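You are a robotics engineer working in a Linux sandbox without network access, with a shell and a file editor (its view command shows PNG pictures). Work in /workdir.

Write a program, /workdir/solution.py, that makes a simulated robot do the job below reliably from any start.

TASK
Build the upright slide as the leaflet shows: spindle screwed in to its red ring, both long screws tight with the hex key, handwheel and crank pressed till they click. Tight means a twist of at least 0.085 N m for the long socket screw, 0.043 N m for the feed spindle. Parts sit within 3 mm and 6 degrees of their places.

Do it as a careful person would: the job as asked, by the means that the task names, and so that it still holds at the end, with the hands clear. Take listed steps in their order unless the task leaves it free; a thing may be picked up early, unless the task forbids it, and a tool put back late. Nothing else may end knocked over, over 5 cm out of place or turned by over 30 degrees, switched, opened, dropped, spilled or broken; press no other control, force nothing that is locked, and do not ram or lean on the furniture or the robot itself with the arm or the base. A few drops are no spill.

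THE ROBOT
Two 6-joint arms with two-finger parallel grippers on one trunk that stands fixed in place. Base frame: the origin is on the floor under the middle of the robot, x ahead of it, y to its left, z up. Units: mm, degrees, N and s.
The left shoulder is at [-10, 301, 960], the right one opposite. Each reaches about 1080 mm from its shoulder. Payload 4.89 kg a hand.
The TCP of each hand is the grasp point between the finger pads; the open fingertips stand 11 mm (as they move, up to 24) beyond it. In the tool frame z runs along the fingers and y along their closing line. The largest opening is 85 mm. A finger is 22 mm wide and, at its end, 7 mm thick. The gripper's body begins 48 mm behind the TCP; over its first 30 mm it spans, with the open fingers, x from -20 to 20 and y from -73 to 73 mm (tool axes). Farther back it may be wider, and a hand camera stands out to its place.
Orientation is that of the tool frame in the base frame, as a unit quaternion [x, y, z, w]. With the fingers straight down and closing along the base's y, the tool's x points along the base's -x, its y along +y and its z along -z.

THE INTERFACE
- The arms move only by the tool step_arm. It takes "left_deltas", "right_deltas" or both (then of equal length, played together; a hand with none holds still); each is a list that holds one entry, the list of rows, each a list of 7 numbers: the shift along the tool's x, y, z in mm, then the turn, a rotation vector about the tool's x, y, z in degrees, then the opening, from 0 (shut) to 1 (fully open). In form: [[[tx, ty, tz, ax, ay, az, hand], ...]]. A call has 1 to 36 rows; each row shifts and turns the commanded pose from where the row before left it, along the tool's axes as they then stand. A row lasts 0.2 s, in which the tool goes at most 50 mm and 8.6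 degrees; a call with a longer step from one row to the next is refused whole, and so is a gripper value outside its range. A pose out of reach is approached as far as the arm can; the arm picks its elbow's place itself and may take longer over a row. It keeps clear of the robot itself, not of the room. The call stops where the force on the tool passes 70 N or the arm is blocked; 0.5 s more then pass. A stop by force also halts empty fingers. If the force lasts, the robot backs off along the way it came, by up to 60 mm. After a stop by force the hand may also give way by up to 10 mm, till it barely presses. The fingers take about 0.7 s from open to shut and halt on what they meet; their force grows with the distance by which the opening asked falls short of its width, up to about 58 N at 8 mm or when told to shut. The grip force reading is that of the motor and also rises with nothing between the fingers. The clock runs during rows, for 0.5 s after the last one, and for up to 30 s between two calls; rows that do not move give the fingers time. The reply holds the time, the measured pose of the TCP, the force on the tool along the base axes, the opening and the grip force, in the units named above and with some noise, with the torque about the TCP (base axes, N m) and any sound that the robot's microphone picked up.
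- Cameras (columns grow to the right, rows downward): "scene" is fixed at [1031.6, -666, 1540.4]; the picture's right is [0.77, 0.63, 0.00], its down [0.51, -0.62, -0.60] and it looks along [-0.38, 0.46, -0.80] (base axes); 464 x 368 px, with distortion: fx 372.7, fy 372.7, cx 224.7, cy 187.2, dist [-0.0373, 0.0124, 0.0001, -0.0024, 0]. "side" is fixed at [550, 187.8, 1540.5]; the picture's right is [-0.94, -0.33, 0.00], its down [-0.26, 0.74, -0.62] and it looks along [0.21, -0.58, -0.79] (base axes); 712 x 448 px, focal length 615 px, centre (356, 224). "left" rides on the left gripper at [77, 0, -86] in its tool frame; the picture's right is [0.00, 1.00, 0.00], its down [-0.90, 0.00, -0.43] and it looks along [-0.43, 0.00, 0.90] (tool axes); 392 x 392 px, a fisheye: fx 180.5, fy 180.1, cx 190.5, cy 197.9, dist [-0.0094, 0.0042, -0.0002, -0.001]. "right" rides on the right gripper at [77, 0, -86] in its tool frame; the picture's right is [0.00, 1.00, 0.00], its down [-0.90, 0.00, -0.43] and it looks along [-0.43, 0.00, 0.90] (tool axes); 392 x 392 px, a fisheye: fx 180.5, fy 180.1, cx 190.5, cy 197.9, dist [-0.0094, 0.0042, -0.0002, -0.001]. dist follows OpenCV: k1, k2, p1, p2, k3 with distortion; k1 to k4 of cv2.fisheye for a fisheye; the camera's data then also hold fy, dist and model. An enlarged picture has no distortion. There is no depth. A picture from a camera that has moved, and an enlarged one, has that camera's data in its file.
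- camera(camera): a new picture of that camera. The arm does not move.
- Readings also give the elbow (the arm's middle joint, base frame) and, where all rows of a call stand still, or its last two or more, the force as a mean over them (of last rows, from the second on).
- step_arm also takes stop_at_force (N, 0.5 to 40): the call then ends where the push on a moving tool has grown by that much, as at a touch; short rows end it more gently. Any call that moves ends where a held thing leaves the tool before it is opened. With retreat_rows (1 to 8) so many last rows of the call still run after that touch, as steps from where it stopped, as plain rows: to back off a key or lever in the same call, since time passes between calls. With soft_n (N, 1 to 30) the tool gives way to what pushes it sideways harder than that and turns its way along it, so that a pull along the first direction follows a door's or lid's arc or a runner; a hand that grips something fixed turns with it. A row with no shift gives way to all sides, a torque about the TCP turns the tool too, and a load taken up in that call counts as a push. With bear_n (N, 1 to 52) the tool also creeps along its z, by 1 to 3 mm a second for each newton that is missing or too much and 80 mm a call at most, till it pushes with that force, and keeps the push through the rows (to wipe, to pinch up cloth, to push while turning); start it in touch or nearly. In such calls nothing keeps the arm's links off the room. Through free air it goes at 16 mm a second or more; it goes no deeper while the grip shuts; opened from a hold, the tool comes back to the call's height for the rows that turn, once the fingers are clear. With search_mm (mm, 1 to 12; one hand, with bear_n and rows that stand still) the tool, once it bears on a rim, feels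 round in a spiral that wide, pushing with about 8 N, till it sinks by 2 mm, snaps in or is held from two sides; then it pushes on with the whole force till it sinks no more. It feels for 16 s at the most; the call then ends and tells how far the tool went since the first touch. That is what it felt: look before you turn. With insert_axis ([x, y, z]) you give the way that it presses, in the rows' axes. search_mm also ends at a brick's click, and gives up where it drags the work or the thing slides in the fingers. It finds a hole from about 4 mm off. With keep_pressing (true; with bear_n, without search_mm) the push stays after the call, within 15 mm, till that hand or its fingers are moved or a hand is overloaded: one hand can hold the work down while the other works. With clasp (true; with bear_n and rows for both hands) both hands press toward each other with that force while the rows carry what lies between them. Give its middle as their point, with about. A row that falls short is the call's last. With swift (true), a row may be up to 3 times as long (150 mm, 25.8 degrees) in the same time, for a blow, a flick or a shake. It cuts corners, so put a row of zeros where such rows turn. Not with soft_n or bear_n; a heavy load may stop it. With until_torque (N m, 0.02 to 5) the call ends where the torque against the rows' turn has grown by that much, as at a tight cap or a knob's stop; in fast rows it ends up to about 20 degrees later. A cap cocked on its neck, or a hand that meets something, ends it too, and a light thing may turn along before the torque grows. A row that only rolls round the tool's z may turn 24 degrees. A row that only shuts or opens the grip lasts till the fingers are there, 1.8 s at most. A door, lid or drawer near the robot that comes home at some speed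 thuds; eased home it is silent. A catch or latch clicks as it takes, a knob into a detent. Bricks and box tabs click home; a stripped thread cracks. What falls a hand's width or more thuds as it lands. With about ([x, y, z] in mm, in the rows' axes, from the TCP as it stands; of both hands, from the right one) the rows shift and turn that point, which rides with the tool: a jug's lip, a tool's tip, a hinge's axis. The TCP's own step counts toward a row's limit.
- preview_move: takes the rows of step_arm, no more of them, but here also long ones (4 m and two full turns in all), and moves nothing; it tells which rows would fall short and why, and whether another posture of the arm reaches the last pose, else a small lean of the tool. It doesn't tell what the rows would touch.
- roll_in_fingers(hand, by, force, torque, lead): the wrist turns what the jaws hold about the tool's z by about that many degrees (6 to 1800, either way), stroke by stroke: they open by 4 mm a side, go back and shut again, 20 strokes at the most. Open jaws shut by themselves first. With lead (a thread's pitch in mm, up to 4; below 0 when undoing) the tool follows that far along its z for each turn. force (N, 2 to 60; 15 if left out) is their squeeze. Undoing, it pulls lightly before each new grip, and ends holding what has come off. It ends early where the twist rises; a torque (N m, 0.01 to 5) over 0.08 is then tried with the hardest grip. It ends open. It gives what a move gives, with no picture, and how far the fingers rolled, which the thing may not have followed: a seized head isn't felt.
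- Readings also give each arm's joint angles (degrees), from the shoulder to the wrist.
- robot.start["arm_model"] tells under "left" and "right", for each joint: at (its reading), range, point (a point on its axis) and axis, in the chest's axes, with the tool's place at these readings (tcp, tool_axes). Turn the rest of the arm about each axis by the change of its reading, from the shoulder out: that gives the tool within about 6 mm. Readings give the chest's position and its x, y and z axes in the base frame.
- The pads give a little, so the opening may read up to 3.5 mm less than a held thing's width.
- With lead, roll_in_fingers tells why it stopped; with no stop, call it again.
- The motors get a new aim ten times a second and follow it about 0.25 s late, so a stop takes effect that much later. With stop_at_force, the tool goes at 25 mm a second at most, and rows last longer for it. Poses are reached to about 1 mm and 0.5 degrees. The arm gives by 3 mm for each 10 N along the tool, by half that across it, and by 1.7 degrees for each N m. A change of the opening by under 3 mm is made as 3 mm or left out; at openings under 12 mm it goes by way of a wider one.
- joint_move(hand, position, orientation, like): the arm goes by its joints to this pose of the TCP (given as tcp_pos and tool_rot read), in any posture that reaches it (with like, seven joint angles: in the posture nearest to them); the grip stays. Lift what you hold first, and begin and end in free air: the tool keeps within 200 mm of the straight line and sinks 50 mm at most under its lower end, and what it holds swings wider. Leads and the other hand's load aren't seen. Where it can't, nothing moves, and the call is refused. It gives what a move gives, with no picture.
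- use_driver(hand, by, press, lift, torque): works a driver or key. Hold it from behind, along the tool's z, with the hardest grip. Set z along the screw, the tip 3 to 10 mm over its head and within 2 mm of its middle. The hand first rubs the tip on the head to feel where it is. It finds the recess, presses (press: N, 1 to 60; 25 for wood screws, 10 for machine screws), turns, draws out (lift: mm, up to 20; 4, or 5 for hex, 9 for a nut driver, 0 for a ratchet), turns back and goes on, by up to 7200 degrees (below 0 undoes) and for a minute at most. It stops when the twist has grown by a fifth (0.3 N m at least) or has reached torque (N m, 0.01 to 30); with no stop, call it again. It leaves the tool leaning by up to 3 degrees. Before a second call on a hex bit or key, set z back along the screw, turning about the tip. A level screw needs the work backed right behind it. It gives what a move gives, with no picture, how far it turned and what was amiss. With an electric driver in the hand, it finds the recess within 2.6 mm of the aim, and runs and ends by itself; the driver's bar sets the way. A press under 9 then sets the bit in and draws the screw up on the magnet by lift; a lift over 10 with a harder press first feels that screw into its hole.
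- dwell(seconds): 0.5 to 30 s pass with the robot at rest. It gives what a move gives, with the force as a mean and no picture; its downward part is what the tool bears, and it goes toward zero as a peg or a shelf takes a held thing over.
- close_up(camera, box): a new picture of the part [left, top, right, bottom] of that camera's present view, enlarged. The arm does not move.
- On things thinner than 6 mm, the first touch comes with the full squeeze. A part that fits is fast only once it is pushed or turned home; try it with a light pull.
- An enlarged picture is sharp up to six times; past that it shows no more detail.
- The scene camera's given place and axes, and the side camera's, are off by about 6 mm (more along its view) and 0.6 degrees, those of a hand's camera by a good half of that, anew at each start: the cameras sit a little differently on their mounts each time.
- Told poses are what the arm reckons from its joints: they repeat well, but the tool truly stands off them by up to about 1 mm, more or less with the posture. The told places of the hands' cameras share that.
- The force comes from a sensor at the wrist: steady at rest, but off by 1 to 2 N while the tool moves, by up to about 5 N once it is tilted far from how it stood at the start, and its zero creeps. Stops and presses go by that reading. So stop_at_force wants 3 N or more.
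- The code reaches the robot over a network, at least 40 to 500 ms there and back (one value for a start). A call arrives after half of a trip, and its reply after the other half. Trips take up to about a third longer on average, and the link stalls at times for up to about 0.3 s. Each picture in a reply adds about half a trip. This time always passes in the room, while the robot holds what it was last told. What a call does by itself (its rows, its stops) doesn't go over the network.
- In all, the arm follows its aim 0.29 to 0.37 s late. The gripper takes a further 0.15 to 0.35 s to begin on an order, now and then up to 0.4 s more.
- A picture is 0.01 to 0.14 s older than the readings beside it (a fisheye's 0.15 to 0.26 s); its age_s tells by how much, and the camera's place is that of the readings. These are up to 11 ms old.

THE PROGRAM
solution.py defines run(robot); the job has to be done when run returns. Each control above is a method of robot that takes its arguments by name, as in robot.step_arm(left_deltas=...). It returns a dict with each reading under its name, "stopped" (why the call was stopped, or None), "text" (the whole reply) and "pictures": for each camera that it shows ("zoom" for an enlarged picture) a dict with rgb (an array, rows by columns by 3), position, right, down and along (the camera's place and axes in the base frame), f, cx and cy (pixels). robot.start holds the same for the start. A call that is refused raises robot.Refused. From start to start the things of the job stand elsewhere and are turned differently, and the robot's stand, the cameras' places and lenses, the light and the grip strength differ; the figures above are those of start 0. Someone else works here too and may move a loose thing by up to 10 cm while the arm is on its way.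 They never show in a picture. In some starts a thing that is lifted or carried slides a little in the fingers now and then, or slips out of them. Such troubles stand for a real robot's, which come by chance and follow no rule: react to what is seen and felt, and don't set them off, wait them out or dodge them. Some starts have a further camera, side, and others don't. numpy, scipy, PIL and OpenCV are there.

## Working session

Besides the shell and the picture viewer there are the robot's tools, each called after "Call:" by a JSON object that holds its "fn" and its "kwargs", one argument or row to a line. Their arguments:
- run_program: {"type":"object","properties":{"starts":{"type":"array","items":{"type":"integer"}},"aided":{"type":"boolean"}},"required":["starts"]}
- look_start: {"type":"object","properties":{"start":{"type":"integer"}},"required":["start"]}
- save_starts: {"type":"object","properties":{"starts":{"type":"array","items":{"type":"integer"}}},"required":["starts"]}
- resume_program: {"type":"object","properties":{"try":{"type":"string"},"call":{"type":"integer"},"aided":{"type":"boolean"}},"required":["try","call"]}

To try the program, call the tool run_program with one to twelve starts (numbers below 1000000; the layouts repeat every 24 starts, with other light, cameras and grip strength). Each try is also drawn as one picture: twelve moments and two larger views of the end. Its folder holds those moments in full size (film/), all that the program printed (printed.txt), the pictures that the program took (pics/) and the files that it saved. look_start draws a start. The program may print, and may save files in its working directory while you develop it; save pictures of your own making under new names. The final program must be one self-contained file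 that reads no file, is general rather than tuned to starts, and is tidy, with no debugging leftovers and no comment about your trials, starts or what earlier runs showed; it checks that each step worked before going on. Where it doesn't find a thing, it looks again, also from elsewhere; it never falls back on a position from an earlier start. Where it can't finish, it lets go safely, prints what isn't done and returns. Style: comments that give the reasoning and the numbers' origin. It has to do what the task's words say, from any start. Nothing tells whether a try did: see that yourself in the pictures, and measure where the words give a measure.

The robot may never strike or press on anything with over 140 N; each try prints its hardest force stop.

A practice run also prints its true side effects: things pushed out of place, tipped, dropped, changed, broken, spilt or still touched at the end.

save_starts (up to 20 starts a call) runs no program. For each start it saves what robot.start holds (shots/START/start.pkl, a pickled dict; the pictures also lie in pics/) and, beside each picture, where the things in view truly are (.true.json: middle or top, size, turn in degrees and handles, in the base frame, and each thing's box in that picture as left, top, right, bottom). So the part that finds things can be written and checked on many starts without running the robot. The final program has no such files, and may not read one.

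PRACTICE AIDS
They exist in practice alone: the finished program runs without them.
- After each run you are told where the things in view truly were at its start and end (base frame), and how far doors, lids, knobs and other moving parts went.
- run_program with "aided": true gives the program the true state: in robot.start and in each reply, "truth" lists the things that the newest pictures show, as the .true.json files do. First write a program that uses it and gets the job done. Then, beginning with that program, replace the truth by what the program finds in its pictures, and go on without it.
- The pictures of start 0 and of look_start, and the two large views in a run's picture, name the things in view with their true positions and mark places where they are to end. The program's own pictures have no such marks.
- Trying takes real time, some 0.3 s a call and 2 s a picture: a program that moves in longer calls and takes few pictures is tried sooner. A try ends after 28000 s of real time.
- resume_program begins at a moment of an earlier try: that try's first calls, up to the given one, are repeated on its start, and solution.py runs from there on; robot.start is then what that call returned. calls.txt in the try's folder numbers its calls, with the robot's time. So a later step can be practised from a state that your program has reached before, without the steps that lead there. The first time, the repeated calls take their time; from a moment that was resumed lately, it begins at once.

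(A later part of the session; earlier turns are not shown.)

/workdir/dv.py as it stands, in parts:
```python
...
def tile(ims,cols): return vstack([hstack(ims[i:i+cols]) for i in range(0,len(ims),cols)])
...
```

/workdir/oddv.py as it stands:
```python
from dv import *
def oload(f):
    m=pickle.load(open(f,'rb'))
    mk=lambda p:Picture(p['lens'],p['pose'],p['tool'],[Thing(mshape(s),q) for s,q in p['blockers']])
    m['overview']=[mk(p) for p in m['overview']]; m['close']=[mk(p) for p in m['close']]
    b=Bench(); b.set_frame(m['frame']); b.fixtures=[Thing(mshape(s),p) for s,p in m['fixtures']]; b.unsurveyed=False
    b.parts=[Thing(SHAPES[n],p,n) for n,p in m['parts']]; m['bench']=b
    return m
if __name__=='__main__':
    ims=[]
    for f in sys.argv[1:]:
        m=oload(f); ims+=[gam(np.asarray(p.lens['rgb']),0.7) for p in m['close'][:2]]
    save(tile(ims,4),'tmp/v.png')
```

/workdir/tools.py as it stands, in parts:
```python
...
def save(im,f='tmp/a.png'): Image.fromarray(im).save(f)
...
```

```bash
cd /workdir && for s in 13 14 16; do echo == $s; grep -h "@@\|##\|pick (" runs/044_start$s/log.txt | cut -c1-230 | uniq -f 3 | head -48; done
```

```text
== 13
[ 125.5| 62] pick ('table', '[ 864.72 -199.84  784.8 ] z[ 0.49  0.51 -0.71] yaw 47', 48, 'w', 33.9, 'hold', '[24.92 -4.   36.78] z[-0.7   0.   -0.71] yaw -180') cpu 0.0
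[ 145.3| 71] @@ FLIP -75 table -> [ -40. -196.   19.] tilt 180 low 0
[ 145.3| 71] ##   setback: flipped
[ 149.8| 75] @@   seen 6 1 [(-40.0, -195.0, 21.0, 180)] truly [ -40. -196.   19.] tilt 180 low 0
[ 173.6| 84] pick ('table', '[ 638.94 -329.73  770.8 ] z[ 0.54 -0.45 -0.71] yaw -40', 48, 'w', 33.9, 'hold', '[-14.76   4.    -2.98] z[ 0.7  -0.    0.71] yaw -180') cpu 0.1
[ 195.8| 95] @@   seen 7 1 [(-45.0, -187.0, 21.0, 0)] truly [ -45. -188.   19.] tilt 0 low 0
[ 195.8| 96] @@ RESULT ok 1 setbacks [ -45. -188.   19.] tilt 0 low 0 off 2 tilt 0
[ 219.1|105] pick ('head plate', '[ 667.02 -434.9   766.92] z[ 0.69 -0.15 -0.71] yaw -12', 46, 'w', 32.1, 'hold', '[12.77  0.   24.28] z[-0.71 -0.01 -0.7 ] yaw 180') cpu 0.1
[ 238.7|114] @@ FLIP -45 head plate -> [ 184. -367.   36.] tilt 90 low 0
[ 238.7|114] ##   setback: flipped
[ 242.1|118] @@   seen 10 1 [(185.0, -365.0, 38.0, 90)] truly [ 184. -367.   36.] tilt 90 low 0
[ 262.0|126] pick ('head plate', '[ 873.95 -498.25  796.92] z[-0.36 -0.61 -0.71] yaw -120', 46, 'w', 32.1, 'hold', '[ 0.85  0.   23.54] z[ 0.71  0.   -0.71] yaw -180') cpu 0.1
[ 281.0|134] @@   seen 11 1 [(185.0, -364.0, 8.0, 0)] truly [ 184. -365.    6.] tilt 0 low 0
[ 281.0|135] @@ RESULT ok 1 setbacks [ 184. -365.    6.] tilt 0 low 0 off 2 tilt 0
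[ 304.3|144] pick ('handwheel', '[ 774.92 -437.31  765.56] z[ 0.71 -0.   -0.71] yaw -0', 68, 'w', 53.7, 'hold', '[12.79  0.   21.54] z[-0.71  0.   -0.71] yaw 72') cpu 0.0
[ 322.7|153] @@ FLIP -75 handwheel -> [   4. -295.    6.] tilt 180 low 0
[ 322.7|153] ##   setback: flipped
[ 325.6|156] @@   seen 15 1 [(5.0, -295.0, 8.0, 0)] truly [   4. -295.    6.] tilt 180 low 0
[ 325.6|157] @@ RESULT ok 1 setbacks [   4. -295.    6.] tilt 180 low 0 off 2 tilt 0
[ 346.2|166] pick ('collar', '[ 655.71 -226.8   767.3 ] z[ 0.66 -0.24 -0.71] yaw -20', 40, 'w', 26.1, 'hold', '[12.22  0.   24.45] z[-0.71 -0.   -0.7 ] yaw -27') cpu 0.0
[ 366.2|175] @@ FLIP -45 collar -> [ 114. -290.   10.] tilt 90 low -5
[ 366.2|175] ##   setback: flipped
[ 369.4|179] @@   seen 17 1 [(114.0, -289.0, 13.0, 90)] truly [ 114. -290.   10.] tilt 90 low -5
[ 385.6|185] pick ('collar', '[ 797.54 -420.35  774.26] z[ 0.13 -0.7  -0.71] yaw -80', 40, 'w', 26.1, 'hold', '[ 3.07  0.   23.74] z[ 0.7   0.   -0.71] yaw -180') cpu 0.0
[ 403.3|193] @@   seen 18 1 [(111.0, -292.0, 6.0, 0)] truly [ 110. -292.    4.] tilt 0 low 0
[ 403.3|194] @@ RESULT ok 1 setbacks [ 110. -292.    4.] tilt 0 low 0 off 2 tilt 0
== 14
[ 132.7| 60] pick ('table', '[ 758.55 -249.52  784.16] z[ 0.7  -0.06 -0.71] yaw -5', 48, 'w', 34.0, 'hold', '[24.92 -4.   37.37] z[-0.71 -0.   -0.7 ] yaw -180') cpu 0.1
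[ 153.9| 69] @@ FLIP -75 table -> [-69. -54.  20.] tilt 180 low 0
[ 153.9| 69] ##   setback: flipped
[ 158.8| 73] @@   seen 6 1 [(-70.0, -54.0, 21.0, 180)] truly [-69. -54.  20.] tilt 180 low 0
[ 182.0| 81] pick ('table', '[ 607.54 -191.27  770.16] z[ 0.66 -0.24 -0.71] yaw -20', 48, 'w', 34.0, 'hold', '[-15.08   4.    -2.83] z[ 0.71 -0.    0.71] yaw -180') cpu 0.1
[ 203.7| 92] @@   seen 7 1 [(-23.0, -97.0, 21.0, 180)] truly [-23. -97.  24.] tilt 7 low 0
[ 229.4|101] pick ('table', '[ 666.07 -244.33  770.16] z[-0.34  0.62 -0.71] yaw 119', 48, 'w', 34.0, 'hold', '[-14.29  -4.    -2.73] z[ 0.71 -0.    0.71] yaw -0') cpu 0.1
[ 252.7|112] @@   seen 8 1 [(-22.0, -93.0, 21.0, 180)] truly [-22. -93.  20.] tilt 178 low -1
[ 277.7|121] pick ('table', '[ 667.08 -240.72  770.16] z[-0.34  0.62 -0.71] yaw 119', 48, 'w', 34.0, 'hold', '[-14.99   4.    -3.36] z[ 0.71 -0.    0.71] yaw -180') cpu 0.1
[ 300.6|132] @@   seen 9 1 [(-24.0, -95.0, 21.0, 180)] truly [-24. -96.  24.] tilt 7 low 0
[ 322.6|139] pick ('table', '[ 665.21 -243.08  770.16] z[-0.34  0.62 -0.71] yaw 119', 48, 'w', 34.0, 'hold', '[-14.71  -4.    -3.69] z[ 0.71 -0.    0.71] yaw -0') cpu 0.0
[ 346.0|150] @@   seen 10 1 [] truly [-27. -83. 124.] tilt 123 low 82
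[ 346.0|150] ##   setback: the table is not where it was
[ 393.6|176] @@   seen 11 12 [(-17.0, -83.0, 17.0, 90), (213.0, 65.0, 17.0, 90)] truly [ -44. -346.  210.] tilt 102 low 170
[ 427.9|179] @@   seen 12 1 [] truly [-46. -30. 115.] tilt 102 low 74
[ 435.5|184] @@   seen 13 1 [] truly [184. 118. 115.] tilt 102 low 74
[ 435.5|184] ##   setback: not found: table
[ 472.7|210] @@   seen 14 24 [(101.0, -382.0, 38.0, 90), (-17.0, -83.0, 17.0, 90), (242.0, -33.0, 17.0, 90)] truly [ -15. -312.  196.] tilt 122 low 153
[ 506.0|213] @@   seen 15 1 [] truly [  85. -369.  122.] tilt 122 low 79
[ 513.8|216] @@   seen 16 1 [] truly [-32. -70. 100.] tilt 122 low 58
[ 521.6|219] @@   seen 17 1 [] truly [228. -20. 100.] tilt 122 low 57
[ 521.6|219] ##   setback: not found: table
[ 581.4|245] @@   seen 18 24 [(242.0, -33.0, 17.0, 90)] truly [ -72. -360.  197.] tilt 122 low 154
[ 616.3|248] @@   seen 19 1 [] truly [227. -22. 100.] tilt 122 low 58
[ 616.3|248] ##   setback: not found: table, head plate, crank
[ 676.3|274] @@   seen 20 24 [(82.0, -374.0, 38.0, 90), (144.0, 65.0, 21.0, 180)] truly [   3. -360.  196.] tilt 122 low 153
[ 709.4|277] @@   seen 21 1 [] truly [  66. -361.  121.] tilt 122 low 79
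[ 718.3|280] @@   seen 22 1 [] truly [130.  77. 133.] tilt 122 low 90
[ 718.3|281] @@   seen 23 24 [(-23.0, -245.0, 8.0, 0), (-2.0, 123.0, 38.0, 90)] truly [ -21. -244.    7.] tilt 0 low 0
[ 754.9|282] ##   setback: a move was stopped in row 6 (right hand): the held thing left the tool; the commanded pose is now the measured one
[ 789.6|308] @@   seen 24 24 [(-28.0, -172.0, 21.0, 180), (144.0, 65.0, 21.0, 180), (260.0, -81.0, 17.0, 90)] truly [ -28. -174.   29.] tilt 13 low 0
[ 823.2|311] @@   seen 25 1 [(-29.0, -172.0, 21.0, 180)] truly [ -28. -174.   29.] tilt 13 low 0
[ 823.2|312] @@   seen 26 24 [(-22.0, -245.0, 8.0, 0), (-23.0, -282.0, 38.0, 90)] truly [ -21. -244.    7.] tilt 0 low 0
[ 855.1|315] @@   seen 27 1 [(-22.0, -243.0, 8.0, 0)] truly [ -21. -244.    7.] tilt 0 low 0
[ 855.1|316] @@   seen 28 24 [(4.0, 47.0, 18.0, 180), (271.0, -77.0, 6.0, 90)] truly [  52. -209.    5.] tilt 90 low 0
[ 873.6|321] @@   seen 29 1 [] truly [  52. -209.    5.] tilt 90 low 0
[ 881.6|326] @@   seen 30 1 [] truly [  52. -209.    5.] tilt 90 low 0
[ 881.6|326] ##   setback: not found: crank
[ 922.5|353] @@   seen 31 24 [(-28.0, -172.0, 21.0, 180), (98.0, -382.0, 38.0, 90)] truly [ -28. -174.   29.] tilt 13 low 0
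[ 956.4|356] @@   seen 32 1 [(-29.0, -172.0, 21.0, 180)] truly [ -28. -174.   29.] tilt 13 low 0
[ 956.4|357] @@   seen 33 24 [(-22.0, -245.0, 8.0, 0), (-23.0, -282.0, 38.0, 90)] truly [ -21. -244.    7.] tilt 0 low 0
[ 984.0|360] @@   seen 34 1 [(-22.0, -243.0, 8.0, 0)] truly [ -21. -244.    7.] tilt 0 low 0
[ 984.0|361] @@   seen 35 24 [(44.0, 79.0, 54.0, 180), (4.0, 47.0, 18.0, 180), (52.0, -210.0, 6.0, 90), (74.0, 54.0, 12.0, 90)] truly [  52. -209.    5.] tilt 90 low 0
[1001.4|366] @@   seen 36 1 [] truly [  52. -209.    5.] tilt 90 low 0
[1005.3|369] @@   seen 37 1 [(-4.0, 78.0, 54.0, 180)] truly [  52. -209.    5.] tilt 90 low 0
[1013.8|373] @@   seen 38 1 [(-29.0, -171.0, 37.0, 0)] truly [ -28. -174.   29.] tilt 13 low 0
[1029.5|379] pick ('table', '[ 656.81 -310.99  798.8 ] z[-0.  0. -1.] yaw 117', 48, 'w', 34.5, 'hold', '[-0.33  4.   41.41] z[-0.  0. -1.] yaw 0') cpu 0.0
[1048.9|389] @@   seen 39 1 [(201.0, -363.0, 21.0, 0)] truly [ 202. -362.   20.] tilt 0 low 0
== 16
[ 131.8| 63] pick ('table', '[ 657.23 -401.95  783.92] z[ 0.05 -0.71 -0.71] yaw -86', 48, 'w', 34.0, 'hold', '[25.12  4.   36.47] z[-0.71  0.   -0.71] yaw 0') cpu 0.1
[ 152.1| 72] @@ FLIP -45 table -> [ -16. -216.   37.] tilt 90 low 0
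[ 152.1| 72] ##   setback: flipped
[ 156.1| 76] @@   seen 6 1 [] truly [ -16. -216.   37.] tilt 90 low 0
[ 156.1| 76] ##   setback: the table is not where it was
[ 197.0|102] @@   seen 7 12 [(-23.0, -216.0, 38.0, 90)] truly [ -16. -216.   37.] tilt 90 low 0
[ 220.3|105] @@   seen 8 1 [(-16.0, -216.0, 38.0, 90)] truly [ -16. -216.   37.] tilt 90 low 0
[ 225.0|108] @@   seen 9 1 [(-16.0, -216.0, 38.0, 90)] truly [ -16. -216.   37.] tilt 90 low 0
[ 225.0|108] ##   setback: no way to take hold of the table
[ 230.0|111] @@   seen 10 1 [(-16.0, -216.0, 38.0, 90)] truly [ -16. -216.   37.] tilt 90 low 0
[ 230.0|111] ##   setback: no way to take hold of the table
[ 267.5|137] @@   seen 11 12 [(-17.0, -216.0, 38.0, 90)] truly [ -16. -216.   37.] tilt 90 low 0
[ 289.4|140] @@   seen 12 1 [(-17.0, -216.0, 38.0, 90)] truly [ -16. -216.   37.] tilt 90 low 0
[ 294.2|143] @@   seen 13 1 [(-17.0, -216.0, 38.0, 90)] truly [ -16. -216.   37.] tilt 90 low 0
[ 294.2|143] ##   setback: no way to take hold of the table
[ 299.2|146] @@   seen 14 1 [(-17.0, -216.0, 38.0, 90)] truly [ -16. -216.   37.] tilt 90 low 0
[ 299.2|146] ##   setback: no way to take hold of the table
[ 335.3|172] @@   seen 15 12 [(-21.0, -220.0, 38.0, 90)] truly [ -16. -216.   37.] tilt 90 low 0
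[ 357.6|175] @@   seen 16 1 [(-17.0, -216.0, 38.0, 90)] truly [ -16. -216.   37.] tilt 90 low 0
[ 362.0|178] @@   seen 17 1 [(-17.0, -216.0, 38.0, 90)] truly [ -16. -216.   37.] tilt 90 low 0
[ 362.0|178] ##   setback: no way to take hold of the table
[ 366.9|181] @@   seen 18 1 [(-17.0, -216.0, 38.0, 90)] truly [ -16. -216.   37.] tilt 90 low 0
[ 366.9|181] ##   setback: no way to take hold of the table
[ 402.9|207] @@   seen 19 12 [(-20.0, -220.0, 38.0, 90)] truly [ -16. -216.   37.] tilt 90 low 0
[ 424.8|210] @@   seen 20 1 [(-17.0, -216.0, 38.0, 90)] truly [ -16. -216.   37.] tilt 90 low 0
[ 429.7|213] @@   seen 21 1 [(-17.0, -216.0, 38.0, 90)] truly [ -16. -216.   37.] tilt 90 low 0
[ 429.7|213] ##   setback: no way to take hold of the table
[ 434.9|216] @@   seen 22 1 [(-17.0, -216.0, 38.0, 90)] truly [ -16. -216.   37.] tilt 90 low 0
[ 434.9|216] ##   setback: no way to take hold of the table
[ 470.7|242] @@   seen 23 12 [(-17.0, -216.0, 38.0, 90)] truly [ -16. -216.   37.] tilt 90 low 0
[ 489.9|245] @@   seen 24 1 [(-17.0, -216.0, 38.0, 90)] truly [ -16. -216.   37.] tilt 90 low 0
[ 494.4|248] @@   seen 25 1 [(-17.0, -216.0, 38.0, 90)] truly [ -16. -216.   37.] tilt 90 low 0
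[ 494.4|248] ##   setback: no way to take hold of the table
[ 499.4|251] @@   seen 26 1 [(-17.0, -216.0, 38.0, 90)] truly [ -16. -216.   37.] tilt 90 low 0
[ 499.4|251] ##   setback: no way to take hold of the table
[ 499.4|252] @@ RESULT FAILED 12 setbacks [ -16. -216.   37.] tilt 90 low 0 
[ 534.2|265] pick ('head plate', '[ 738.25 -537.9   766.05] z[-0.42 -0.57 -0.71] yaw -126', 39, 'w', 32.0, 'hold', '[13.53  0.   21.33] z[-0.71  0.   -0.71] yaw -179') cpu 0.1
[ 554.7|274] @@ FLIP -45 head plate -> [  60. -340.   37.] tilt 90 low 0
[ 554.7|274] ##   setback: flipped
[ 558.4|278] @@   seen 29 1 [(60.0, -340.0, 38.0, 90)] truly [  60. -340.   37.] tilt 90 low 0
[ 574.0|285] pick ('head plate', '[ 754.05 -530.13  796.05] z[-0.71 -0.01 -0.71] yaw 1', 46, 'w', 32.0, 'hold', '[-0.33 -0.   23.5 ] z[-0.71 -0.   -0.71] yaw 0') cpu 0.0
[ 602.6|295] @@   seen 30 1 [(60.0, -341.0, 8.0, 0)] truly [  60. -341.    7.] tilt 0 low 0
[ 602.6|296] @@ RESULT ok 1 setbacks [  60. -341.    7.] tilt 0 low 0 off 1 tilt 0
[ 634.1|309] pick ('handwheel', '[ 863.05 -506.32  764.69] z[-0.35 -0.61 -0.71] yaw -120', 68, 'w', 52.7, 'hold', '[12.23  0.   21.03] z[-0.7  -0.   -0.71] yaw -155') cpu 0.1
[ 656.6|318] @@ FLIP -45 handwheel -> [ 187. -394.   25.] tilt 90 low -7
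[ 656.6|318] ##   setback: flipped
[ 660.1|322] @@   seen 34 1 [(187.0, -393.0, 27.0, 90)] truly [ 187. -394.   25.] tilt 90 low -7
[ 680.0|330] pick ('handwheel', '[ 871.07 -574.78  781.67] z[ 0.12 -0.7  -0.71] yaw -80', 68, 'w', 52.0, 'hold', '[-1.62 -0.   21.46] z[ 0.71 -0.   -0.71] yaw -180') cpu 0.1
```

```bash
cd /workdir && grep -n -B4 -A3 "passed\|70 N" runs/044_start16/log.txt | cut -c1-200 | head -20; python3 - <<'EOF'
from oddv import *
ims=[]
for f in ('13/odd015','13/odd006','13/odd007','14/odd007','16/odd034','16/odd006','13/odd010','13/odd011'):
    m=oload(f'runs/044_start{f}.pkl'); ims.append(gam(np.asarray(m['close'][0].lens['rgb']),0.8))
save(tile(ims,4),'tmp/v.png')
EOF
```

```text
206-[ 699.0|340] @@ RESULT ok 1 setbacks [ 186. -391.    7.] tilt 0 low 0 off 1 tilt 0
207-[ 699.0|340] attempt ('=======', 'guarded', [], True) cpu 5.7
208-[ 704.8|342] look tilt 0 dist 220 f 907 cpu 0.2
209-[ 704.8|342]   match36 find_again collar q0.97 [-0.69  0.74] [ 656.5  -251.76  740.66] truth graduated collar [ 0.5  -0.24 -0.56] tilt 0
210:[ 715.7|347]     step_arm {} [659.4, -261.7, 804.4] F [-0.4, -1.0, 0.6] T [0.08, -0.04, 0.0] w 39.6 stopped in row 2 (right hand): the force on the tool passed its limit  stops so far: 1, the hard
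211-[ 717.7|348]   settle [ -1.34  -0.84 -19.08] 1.82 [-2.84 -0.14 -9.58] 5.86 [  1.96   0.16 -13.08] 4.59 [ -1.34   1.16 -12.98] 6.98 [ -3.34  -0.44 -13.68] 4.03
212-[ 719.1|349]     step_arm {'stop_at_force': 6} [663.0, -262.1, 801.4] F [0.2, -0.1, 3.1] T [-0.21, 0.02, 0.04] w 39.6 stopped in row 4 (right hand): the force on the tool changed by as muc stops s
213-[ 720.4|350] pick RAISED the fingers met something above the collar
```

View /workdir/tmp/v.png

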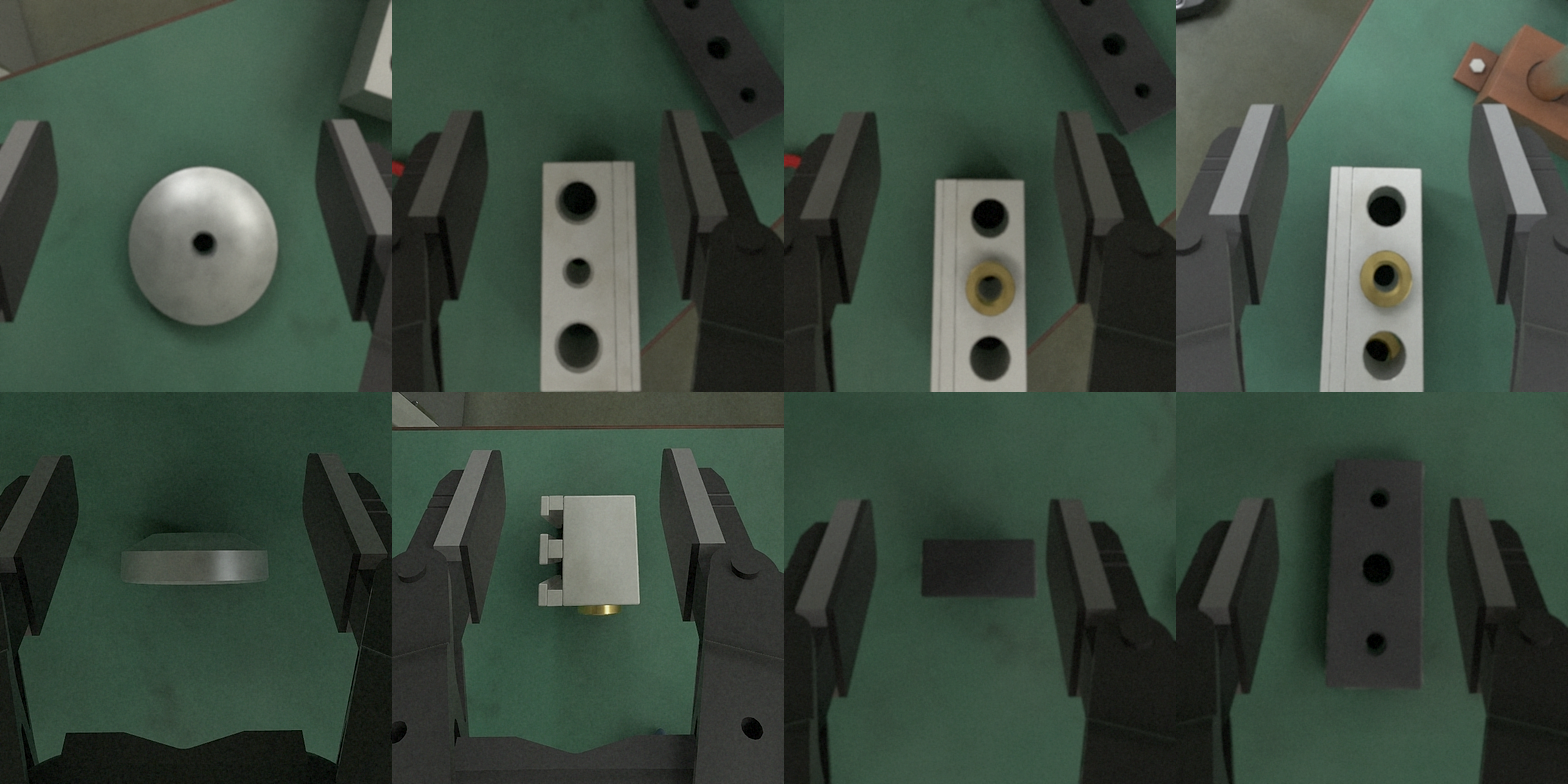

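```bash
cd /workdir && wc -l p*.py && cat p1_shapes.py
```

```text
   333 p1_shapes.py
   254 p2_vision.py
   239 p3_bench.py
   479 p4_hand.py
   103 p5_grasp.py
   920 p6_job.py
    40 plan_test.py
  2368 total
"""Builds the upright slide of the leaflet with one arm and its hand camera.

The program finds the bench by its bolted racks, calibrates the hand camera on the columns
that stand there and surveys the loose parts.  Each part is then measured from straight above,
picked up, measured again in the fingers, and lowered onto its freshly measured seat until it
is felt to rest at the right height.

Units are mm, degrees and N.  Poses are 4x4 matrices, in the base frame unless said otherwise.
"""
import contextlib
import copy
import functools
import itertools
from collections import namedtuple

import cv2
import numpy as np
from scipy import ndimage
from scipy.optimize import least_squares
from scipy.spatial.transform import Rotation


class Setback(Exception):
    """A step did not work out; it may be tried again."""


class Unreachable(Setback):
    """The arm finds no way to a place."""


class Dropped(Setback):
    """A part has left the fingers."""

    def __init__(self, part):
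        super().__init__(f"the {part.name} left the fingers")
        self.part = part


# ------------------------------------------------------------------------------------ poses

X, Y, Z = np.eye(3)


def shift(vector):
    pose = np.eye(4)
    pose[:3, 3] = vector
    return pose


def turn(axis, degrees, pivot=(0, 0, 0)):
    pose = np.eye(4)
    pose[:3, :3] = cv2.Rodrigues(np.radians(degrees) * np.asarray(axis, float))[0]
    pose[:3, 3] = pivot - pose[:3, :3] @ pivot
    return pose


def upright(position, yaw=0.0):
    return shift(position) @ turn(Z, yaw)


def tool_pose(position, yaw, lean=0.0):
    """Fingers down and closing across `yaw`; a lean tips them toward that direction."""
    return upright(position, yaw) @ turn(Y, 180 - lean)


def moved_to(pose, position):
    return shift(position - pose[:3, 3]) @ pose


def carry(pose, points):
    return np.asarray(points, float) @ pose[:3, :3].T + pose[:3, 3]


def inverse(pose):
    return np.linalg.inv(pose)


def length(vectors):
    return np.linalg.norm(vectors, axis=-1)


def heading(vector):
    return np.degrees(np.arctan2(vector[1], vector[0]))


def wrapped(degrees):
    return (degrees + 180) % 360 - 180


def rotation_between(start, end):
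    """The rotation vector from one pose to another, in the first one's axes."""
    return Rotation.from_matrix(start[:3, :3].T @ end[:3, :3]).as_rotvec(degrees=True)


# ----------------------------------------------------------------------------------- shapes

class Shape:
    """Boxes and turned bodies, for distances, and their edges, for matching with pictures."""

    def __init__(self):
        self.middles, self.halves, self.is_round = [], [], []
        self.low, self.high = np.full(3, np.inf), np.full(3, -np.inf)
        self.circles, self.lines, self.barrels = [], [], []
        self.fillets = []

    def solid(self, xs, ys, zs, is_round=False):
        low, high = np.sort(np.array([xs, ys, zs], float)).T
        self.low, self.high = np.minimum(self.low, low), np.maximum(self.high, high)
        self.middles.append((low + high) / 2)
        self.halves.append((high - low) / 2)
        self.is_round.append(is_round)
        return self

    def box(self, xs, ys, zs, chamfer=0.0):
        """A block with its edges; the chamfer runs round its top."""
        def outline(inset, z):
            return [np.array([xs[i] + inset * (1 - 2 * i), ys[j] + inset * (1 - 2 * j), z])
                    for i, j in ((0, 0), (1, 0), (1, 1), (0, 1))]
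        loops = [outline(0, zs[0]), outline(0, zs[1] - chamfer)]
        self.lines += zip(*loops)
        for loop in loops + [outline(chamfer, zs[1])] * (chamfer > 0):
            self.lines += zip(loop, loop[1:] + loop[:1])
        return self.solid(xs, ys, zs)

    def rounded(self, xs, ys, zs, radius):
        """A block with rounded edges, which show only where they are part of its outline."""
        sides = np.array([xs, ys, zs], float)
        for along in range(3):
            for signs in itertools.product((-1, 1), repeat=2):
                outward = np.insert(signs, along, 0)
                middle = sides.mean(1) + outward * (np.ptp(sides, axis=1) / 2 - radius)
                half = np.eye(3)[along] * (np.ptp(sides[along]) / 2 - radius)
                self.fillets.append((middle - half, middle + half, radius, outward))
        return self.solid(*sides + np.array([0.3, -0.3]) * radius)

    def turned(self, *profile):
        """A body of revolution about z from its (radius, height) profile, bottom to top."""
        self.circles += [(np.array([0.0, 0.0, z]), radius, 0) for radius, z in profile]
        for (r0, z0), (r1, z1) in zip(profile, profile[1:]):
            radius = min(r0, r1)
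            if z1 > z0:
                self.solid((-radius, radius), (-radius, radius), (z0, z1), is_round=True)
                self.barrels += [(radius, z0, z1)] * (r0 == r1)
        return self

    def holes(self, xs, z, bore, mouth=None):
        """Holes along the x axis; where the mouth is chamfered, the bore begins that much deeper."""
        circles = [(bore, 0)] if mouth is None else [(bore, mouth - bore), (mouth, 0)]
        self.circles += [(np.array([x, 0.0, z]), *circle) for x in xs for circle in circles]
        return self

    @property
    def is_rod(self):
        return np.argmax(self.high - self.low) == 2

    def distance(self, points):
        """The signed distance of points, given in the shape's frame, from its surface."""
        halves, is_round = np.array(self.halves), np.array(self.is_round)
        offset = abs(points[..., None, :] - np.array(self.middles))
        beyond = offset - halves
        radial = np.hypot(offset[..., 0], offset[..., 1]) - halves[:, 0]
        beyond[..., 0] = np.where(is_round, radial, beyond[..., 0])
        beyond[..., 1] = np.where(is_round, -np.inf, beyond[..., 1])
        return (length(np.maximum(beyond, 0)) + np.minimum(beyond.max(-1), 0)).min(-1)

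    def surface(self, spacing):
        """Points spread over the outside of every solid."""
        points = []
        for middle, half, is_round in zip(self.middles, self.halves, self.is_round):
            axes = [np.linspace(-1, 1, int(np.ceil(2 * h / spacing)) + 1) for h in half]
            grid = np.stack(np.meshgrid(*axes), -1).reshape(-1, 3)
            grid = grid[abs(grid).max(1) == 1]
            if is_round:
                grid[:, :2] /= np.maximum(1, length(grid[:, :2]))[:, None]
            points.append(middle + grid * half)
        return np.vstack(points)

    def edges(self, eye, spacing):
        """Points on all edges and on the outlines seen from `eye`, with their tangents."""
        lines, points, tangents = list(self.lines), [], []
        for radius, z0, z1 in self.barrels:
            if length(eye[:2]) > radius:
                for side in (-1, 1):
                    angle = np.arctan2(eye[1], eye[0]) + side * np.arccos(radius / length(eye[:2]))
                    base = radius * np.array([np.cos(angle), np.sin(angle), 0])
                    lines.append((base + z0 * Z, base + z1 * Z))
        for start, end, radius, outward in self.fillets:
            normal = np.cross(end - start, eye - start)
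            normal *= np.sign(normal @ outward) / length(normal)
            if (normal * outward >= 0).all():
                lines.append((start + radius * normal, end + radius * normal))
        for start, end in lines:
            count = max(1, int(length(end - start) / spacing))
            points.append(start + np.outer((np.arange(count) + 0.5) / count, end - start))
            tangents.append(np.tile((end - start) / length(end - start), (count, 1)))
        for middle, radius, depth in self.circles:
            sight = eye - middle  # a sunk circle is drawn where it appears in the face
            middle = middle + depth * sight * [1, 1, 0] / max(sight[2], length(sight) / 3)
            # Small circles get more than their share of points: they mark where parts mate.
            count = 4 * max(8, int(np.pi * radius / spacing / 2))
            angles = np.arange(count) * 2 * np.pi / count
            outward = np.outer(np.cos(angles), X) + np.outer(np.sin(angles), Y)
            points.append(middle + radius * outward)
            tangents.append(np.cross(Z, outward))
        return np.vstack(points), np.vstack(tangents)


class Thing:
    """A shape at a pose, and the hole that it stands in, if any."""

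    def __init__(self, shape, pose, name="", hole=None):
        self.shape, self.pose, self.name, self.hole = shape, pose, name, hole
        self.has_fallen = False  # if so, it may lie any way up and on top of other things
        self.missed_at = []  # where it was thought to lie since then, but was not got hold of

    @property
    def position(self):
        return self.pose[:3, 3]

    @property
    def middle(self):
        return carry(self.pose, (self.shape.low + self.shape.high) / 2)

    @property
    def top(self):
        """The upper end of its axis."""
        return carry(self.pose, self.shape.high * Z)

    def corners(self):
        return carry(self.pose, list(itertools.product(*zip(self.shape.low, self.shape.high))))

    def distance(self, points, within=np.inf):
        """Signed distances; those of `within` and more are not worked out."""
        local = carry(inverse(self.pose), points)
        near = ((local > self.shape.low - within) & (local < self.shape.high + within)).all(-1)
        result = np.full(near.shape, float(within))
        if near.any():
            result[near] = self.shape.distance(local[near])
        return result


def suppose(thing, question, **changes):
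    """The answer to a question if the thing had another pose or shape."""
    was = {name: getattr(thing, name) for name in changes}
    vars(thing).update(changes)
    try:
        return question()
    finally:
        vars(thing).update(was)


def in_sight(points, eye, things):
    """Which points are not hidden from the eye by any of the things."""
    rays = eye - points
    # Fine steps near the point catch its own part; later ones are finer than a finger is thick.
    steps = np.concatenate([[0.7, 1.5, 2.5, 4], np.arange(6, length(rays).min() - 30, 4)])
    samples = points[:, None] + (rays / length(rays)[:, None])[:, None] * steps[:, None]
    seen = np.ones(len(points), bool)
    low, high = samples.min((0, 1)), samples.max((0, 1))
    for thing in things:
        corners = thing.corners()
        if (corners.max(0) > low).all() and (corners.min(0) < high).all():
            seen[seen] = (thing.distance(samples[seen], within=1) > -0.1).all(1)
    return seen


def face(*rims, bore=()):
    """Circles about the origin: the rims at the end of a rod and the mouth of a hole."""
    outer = max(*rims, *bore, 0)
    shape = Shape().solid((-outer, outer), (-outer, outer), (-0.1, 0), is_round=True)
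    for circles in [*zip(rims), *[bore] * bool(bore)]:
        shape.holes([0], 0, *circles)
    return shape


# The parts, as measured in enlarged pictures.  Each stands on its origin as it does in the
# finished slide, with x along the line of the columns and the table's slots toward -y.
COLUMN_OFFSET = 24.0
CRANK_OFFSET = 19.0
BOTH_COLUMNS = (-COLUMN_OFFSET, COLUMN_OFFSET)
SHAPES = {
    "foot": Shape().box((-58, 58), (-38, 38), (0, 22), 0.9).holes(BOTH_COLUMNS, 22, 7.1, 8.15),
    "column": Shape().turned((6.5, 0), (7, 0.5), (7, 99.5), (6.5, 100)).holes([0], 100, 3.2, 4.1),
    "buffer ring": Shape().turned((12, 0), (12, 7.8)).holes([0], 8, 7.2, 8.4),
    "table": Shape().box((-38, 38), (-21, 13), (0, 35.8)).holes(BOTH_COLUMNS, 36, 7.15)
                    .turned((9, 36), (9, 41.5), (8.5, 42)).holes([0], 42, 4.35, 5.7)
                    .holes(BOTH_COLUMNS, 0, 7.15),
    "spindle": Shape().turned((4.2, 0), (5, 0.8), (5, 37.5), (9, 37.5), (9, 43.3), (5, 43.5),
                              (5, 75.3), (4, 75.5), (4, 84.1), (3.05, 85)),
    "thrust ring": Shape().turned((10, 0), (10, 6.6), (9.6, 7)).holes([0], 7, 5.1, 6.25),
    "head plate": Shape().box((-38, 38), (-16, 16), (0, 16), 0.8).holes([0], 16, 5.1, 5.9)
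                         .holes(BOTH_COLUMNS, 16, 3.3, 4).holes(BOTH_COLUMNS, 0, 7.6).holes([0], 0, 10.8),
    "screw": Shape().turned((2.4, 0), (3, 0.6), (3, 118), (5, 118), (5, 123.5), (4.5, 124))
                    .holes([0], 124, 2.8),
    "key": Shape().turned((2.7, 0), (2.7, 70), (7.7, 70), (7.7, 91))
                  .rounded((-34, 34), (-8, 8), (90, 106), 4),
    "collar": Shape().turned((13, 0), (13, 11.8)).holes([0], 12, 5.1, 5.7),
    "handwheel": Shape().turned((12, 0), (27, 6), (27, 15), (26, 16)).holes([0], 16, 4.05, 4.55)
                        .holes([CRANK_OFFSET], 16, 3.15).holes([0], 0, 4.3),
    "crank": Shape().turned((2.4, 0), (3, 0.6), (3, 8), (6.4, 8), (6.4, 34.2), (4.7, 36)),
}
# Faces to aim by.
FOOT_HOLE, PLATE_HOLE, CRANK_HOLE = face(bore=(7.1, 8.15)), face(bore=(3.3, 4)), face(3.15)
COLUMN_TOP, NUT_MOUTH = face(6.5, 7, bore=(3.2, 4.1)), face(8.5, 9, bore=(4.35, 5.7))
SCREW_HEAD, COLLAR_TOP = face(2.8, 4.5, 5), face(13, bore=(5.1, 5.7))
SPINDLE_TOP = face(3.05, 4).holes([0], -9.6, 5)
ROUND_PARTS = ("column", "buffer ring", "spindle", "thrust ring", "screw", "collar", "handwheel", "crank")
# The ways in which a part can lie, as a tilt and a roll about its own axis.  All but the first
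# come only of a fall; rings and columns are the same either way up.
UPRIGHT, ON_SIDE, ON_BACK = (0, 0), (90, 0), (180, 0)
LYING = {
    "foot": [UPRIGHT],
    "table": [UPRIGHT, ON_BACK, ON_SIDE, (90, 90), (90, 180), (90, 270)],
    "head plate": [UPRIGHT, ON_BACK, ON_SIDE, (90, 90)],
    "handwheel": [UPRIGHT, ON_BACK, ON_SIDE],
    "buffer ring": [UPRIGHT, ON_SIDE], "thrust ring": [UPRIGHT, ON_SIDE], "collar": [UPRIGHT, ON_SIDE],
    "column": [ON_SIDE, UPRIGHT], "crank": [ON_SIDE, ON_BACK],
    "spindle": [ON_SIDE], "screw": [ON_SIDE], "key": [(90, 90)],
}


@functools.lru_cache(None)
def rests(kind):
    """The poses in which a part can lie on z = 0, about the origin."""
    shape = SHAPES[kind]
    poses = [turn(Y, tilt) @ turn(Z, roll) for tilt, roll in LYING[kind]]
    return [shift([*-Thing(shape, pose).middle[:2], -carry(pose, shape.surface(2))[:, 2].min()]) @ pose
            for pose in poses]


def topple(kind, pose):
    """How far a part is tipped from the way it should lie: 1 for a quarter turn, 2 on its back."""
    return rests(kind)[0][2, 2] - pose[2, 2]
```

```bash
cd /workdir && cat p2_vision.py
```

```text
# ----------------------------------------------------------------------------------- vision

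def camera_pose(data):
    pose = np.eye(4)
    pose[:3] = np.array([data["right"], data["down"], data["along"], data["position"]], float).T
    return pose


def project(lens, pose, points):
    """Pixels of points, for a camera with these lens data at this pose."""
    local = carry(inverse(pose), points)
    off_axis = length(local[..., :2]) + 1e-9
    if lens.get("model") == "fisheye":
        radius = np.arctan2(off_axis, local[..., 2])
    else:
        radius = np.minimum(off_axis / np.maximum(local[..., 2], 1e-6), 20)
    k1, k2 = lens.get("dist", (0, 0))[:2]
    scale = radius * (1 + k1 * radius ** 2 + k2 * radius ** 4) / off_axis
    focal = np.array([lens["f"], lens.get("fy", lens["f"])])
    return local[..., :2] * scale[..., None] * focal + [lens["cx"], lens["cy"]]


def sample(image, pixels):
    """The image at an array of pixels; zero outside it."""
    flat = pixels.reshape(-1, 2).astype(np.float32)
    rows = np.resize(flat, (-(-len(flat) // 1024), 1024, 2))  # OpenCV limits a map's sides
    values = cv2.remap(image, rows, None, cv2.INTER_LINEAR)
    return values.reshape(-1, *image.shape[2:])[:len(flat)].reshape(pixels.shape[:-1] + image.shape[2:])


def smooth(image, sigma):
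    return cv2.GaussianBlur(image, (0, 0), sigma)


def edge_map(tone, blur):
    """Edge direction as a doubled angle, about 1 long on any clear edge, light or dark.

    Doubling makes an edge count the same whichever side is brighter, as shiny parts need.
    """
    soft = smooth(tone, blur)
    dx, dy = (cv2.Sobel(soft, cv2.CV_32F, *order, scale=1 / 8) for order in ((1, 0), (0, 1)))
    energy = (dx * dx + dy * dy).sum(-1)
    grain = 3 * np.median(energy) + (0.012 / blur) ** 2
    doubled = np.dstack([(dx * dx - dy * dy).sum(-1), 2 * (dx * dy).sum(-1)])
    return doubled / (0.5 * energy + smooth(energy, 1.5 * blur) + grain)[..., None]


class Picture:
    """A picture with its camera's pose and the things that may block the view."""

    def __init__(self, data, pose=None, tool=None, blockers=()):
        self.lens, self.tool, self.blockers = data, tool, list(blockers)
        self.pose = camera_pose(data) if pose is None else pose
        # On a log scale, black parts show their edges as well as bright ones do.
        self.tone = np.log(np.asarray(data["rgb"], np.float32) + 8)
        self.edge_maps = {}

    @property
    def eye(self):
        return self.pose[:3, 3]

    def project(self, points):
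        return project(self.lens, self.pose, points)

    def behind(self, things):
        """The same picture with more things that may block the view."""
        picture = copy.copy(self)
        picture.blockers = self.blockers + list(things)
        return picture

    def ray(self, pixels):
        """The directions of pixels of an enlarged picture."""
        across = (pixels - [self.lens["cx"], self.lens["cy"]]) / self.lens["f"]
        return across @ self.pose[:3, :2].T + self.pose[:3, 2]

    def holds(self, pixels, margin=3):
        return ((pixels > margin) & (pixels < np.array(self.tone.shape[1::-1]) - 1 - margin)).all(-1)

    def colours(self):
        """Log ratios green/red and green/blue and log brightness, all relative to the green mat.

        Set against the mat, they depend neither on the light nor on the camera's colour cast.
        """
        colours = smooth(self.tone, 0.8) @ np.float32([[-1, 0, 0], [1, 1, 1], [0, -1, 0]])
        mat = (colours[..., 0] > 0.27) & (colours[..., 1] > 0.04)
        return colours - (np.median(colours[mat], 0) if mat.any() else np.float32([0.4, 0.2, 4.3]))

    def unblocked(self):
        """1 where an enlarged picture shows the room and 0 where it shows the hand and its load."""
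        size = np.array(self.tone.shape[1::-1])
        pixels = (np.stack(np.meshgrid(range(50), range(50)), -1) + 0.5) * size / 50
        points = self.eye + self.ray(pixels)[..., None, :] * np.arange(40, 240, 6)[:, None]
        hidden = np.zeros((50, 50), bool)
        for thing in self.blockers:
            hidden |= (thing.distance(points, within=4) < 3).any(-1)
        return cv2.resize(np.float32(~hidden), size)

    def likeness(self, colour, points):
        """How nearly each point shows this colour, from 0 to 1; 0 where it can't be seen."""
        mean, spread = np.float32(colour)
        image = np.exp(-(((self.colours - mean) / spread) ** 2).sum(-1) / 2)
        return sample(np.minimum(1.5 * image, 1) * self.unblocked, self.project(points))

    def edge_strength(self, pixels, normals, blur):
        """How well the picture shows an edge with this normal at each pixel, up to about 1."""
        if blur not in self.edge_maps:
            self.edge_maps[blur] = edge_map(self.tone, blur)
        nx, ny = normals[..., 0], normals[..., 1]
        doubled = sample(self.edge_maps[blur], pixels)
        return doubled[..., 0] * (nx * nx - ny * ny) + doubled[..., 1] * 2 * nx * ny


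# One way in which a thing may be off: a shift along the axis or, with a pivot, a turn about it.
Play = namedtuple("Play", "axis span pivot", defaults=[None])
Match = namedtuple("Match", "pose quality amounts")


def displaced(pose, plays, amounts):
    for play, amount in zip(plays, amounts):
        step = shift(play.axis * amount) if play.pivot is None else turn(play.axis, amount, play.pivot)
        pose = step @ pose
    return pose


def flat_play(middle, reach, yaw=0.0):
    """The plays of a thing that rests on a level face; turns come first, so the pivot holds."""
    return [Play(Z, yaw, np.array(middle))] * (yaw > 0) + [Play(X, reach), Play(Y, reach)]


class Outline:
    """The edges of a thing that a picture should show, and how they move with its plays."""

    def __init__(self, picture, itself, plays, amounts):
        self.picture, self.start, self.plays = picture, itself.pose, plays
        shape, here = itself.shape, displaced(itself.pose, plays, amounts)
        spacing = length(shape.high - shape.low) / 90
        points, tangents = shape.edges(carry(inverse(here), picture.eye), spacing)
        world = carry(here, points)
        rays = world - picture.eye
        end_on = length(np.cross(tangents @ here[:3, :3].T, rays)) < 0.2 * length(rays)
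        keep = picture.holds(picture.project(world)) & ~end_on
        if keep.any():
            others = [thing for thing in picture.blockers if thing is not itself]
            keep[keep] = in_sight(world[keep], picture.eye, [Thing(shape, here), *others])
        self.points, self.tangents = points[keep], tangents[keep]

    def at(self, amounts):
        """Pixels, their normals, and the pixels' motion per unit of each play."""
        def pixels(points, change=0):
            return self.picture.project(carry(displaced(self.start, self.plays, amounts + change), points))
        base = pixels(self.points)
        along = pixels(self.points + 0.1 * self.tangents) - base
        normals = along[:, ::-1] * [1, -1] / (length(along)[:, None] + 1e-9)
        motion = [(pixels(self.points, 0.1 * unit) - base) / 0.1 for unit in np.eye(len(amounts))]
        return base, normals, np.stack(motion, -1)


def match(picture, thing, plays):
    """Moves a thing within its plays until its edges lie on the picture's.

    A grid search on blurred edges proposes places, least squares refines each, and the one with
    the greatest share of its edges in the picture wins: that share is the quality.
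    """
    spans, nothing = np.array([play.span for play in plays], float), np.zeros(len(plays))
    outline = Outline(picture, thing, plays, nothing)
    if len(outline.points) < 20:
        return Match(thing.pose, 0.0, nothing)
    pixels, normals, motion = outline.at(nothing)
    reach = spans * np.sqrt((motion ** 2).sum(1).mean(0))
    for blur in (1.5, 2.2, 3.3, 5, 7.5):
        counts = 2 * np.round(reach / (1.3 * blur)).astype(int) + 1
        if counts.prod() < 12000:
            break
    axes = [np.linspace(-span, span, n) if n > 1 else [0.0] for span, n in zip(spans, counts)]
    grid = np.stack(np.meshgrid(*axes, indexing="ij"), -1)
    few = np.random.default_rng(0).permutation(len(pixels))[:160]
    trial = pixels[few] + np.tensordot(grid, motion[few], ([-1], [-1]))
    score = picture.edge_strength(trial, normals[few], blur).mean(-1)
    peaks = score == ndimage.maximum_filter(score, 3)
    results = []
    for amounts in grid[peaks][np.argsort(-score[peaks])[:4]]:
        outline = Outline(picture, thing, plays, amounts)
        if len(outline.points) >= 20:
            results.append(refine(outline, amounts, spans, blur))
    return max(results, key=lambda result: result.quality, default=Match(thing.pose, 0.0, nothing))


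def refine(outline, amounts, spans, first_blur):
    """Pulls each edge point toward the nearest strong edge across it, at ever finer blur."""
    picture = outline.picture
    for blur in [blur for blur in (7.5, 5, 3.3, 2.2, 1.5, 1, 1) if blur <= first_blur]:
        offsets = np.linspace(-2.5, 2.5, 21) * blur
        for _ in range(2):
            pixels, normals, motion = outline.at(amounts)
            across = pixels[:, None] + normals[:, None] * offsets[:, None]
            strength = picture.edge_strength(across, normals[:, None], blur)
            best = (strength * np.exp(-(offsets / blur) ** 2 / 18)).argmax(1)
            miss, height = offsets[best], np.clip(strength.max(1), 0, 1)
            slope, change = np.einsum("ni,nik->nk", normals, motion), np.zeros(len(amounts))
            for _ in range(4):
                weight = height ** 2 / (1 + ((miss - slope @ change) / (0.7 * blur)) ** 2)
                # Errors of the model are shared by its points, so they count as 20 measurements.
                weight *= 20 / len(weight) / blur ** 2
                prior = np.diag((2 / spans) ** 2)
                change = np.linalg.solve(slope.T * weight @ slope + prior,
                                         slope.T * weight @ miss - prior @ amounts)
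            amounts = amounts + change
    pixels, normals, _ = outline.at(amounts)
    near = pixels[:, None] + normals[:, None] * np.array([-0.8, 0, 0.8])[:, None]
    quality = np.clip(picture.edge_strength(near, normals[:, None], 1).max(1) / 0.5, 0, 1).mean()
    return Match(displaced(outline.start, outline.plays, amounts), float(quality), amounts)


def edge_fit(picture, thing):
    """The mean strength of the picture's edges along a thing's, as it stands."""
    outline = Outline(picture, thing, [Play(X, 1)], np.zeros(1))
    if len(outline.points) == 0:
        return 0.0
    pixels, normals, _ = outline.at(np.zeros(1))
    return picture.edge_strength(pixels, normals, 1.5).mean()


def footprints(evidence, grid, shape, rest, yaws, count):
    """The poses at which a shape's footprint is best filled with evidence and set off from its
    surroundings, each with a score of up to 1.

    `evidence` runs from -1 to 1 over a regular `grid` of points, whose columns follow the base's
    x and whose rows its y.  `rest` sets the shape down on z = 0, about the origin.
    """
    cell = grid[0, 1, 0] - grid[0, 0, 0]
    thing = Thing(shape, rest)
    half = int(length(thing.corners()[:, :2]).max() / cell) + 4
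    steps = np.arange(-half, half + 1) * cell
    heights = np.linspace(0, thing.corners()[:, 2].max(), 7)
    gap = thing.distance(np.stack(np.meshgrid(steps, steps, heights), -1), 4 * cell).min(-1)
    inside, around = gap < 0, (gap > cell / 2) & (gap < 3.5 * cell)
    template = np.float32(inside / inside.sum() - around / around.sum()) / 2
    scores = []
    for yaw in yaws:
        turned = cv2.warpAffine(template, cv2.getRotationMatrix2D((half, half), -yaw, 1), template.shape)
        scores.append(cv2.filter2D(np.float32(evidence), -1, turned, borderType=cv2.BORDER_CONSTANT))
    best, which = np.max(scores, 0), np.argmax(scores, 0)
    peaks = np.argwhere(best == ndimage.maximum_filter(best, half))
    peaks = sorted(map(tuple, peaks), key=lambda peak: -best[peak])[:count]
    return [(best[peak], upright(grid[peak], yaws[which[peak]]) @ rest) for peak in peaks]


def level_grid(middle, reach, cell):
    steps = np.arange(-reach, reach, cell)
    return np.stack(np.meshgrid(steps, steps, [0.0]), -1)[:, :, 0] + middle
```

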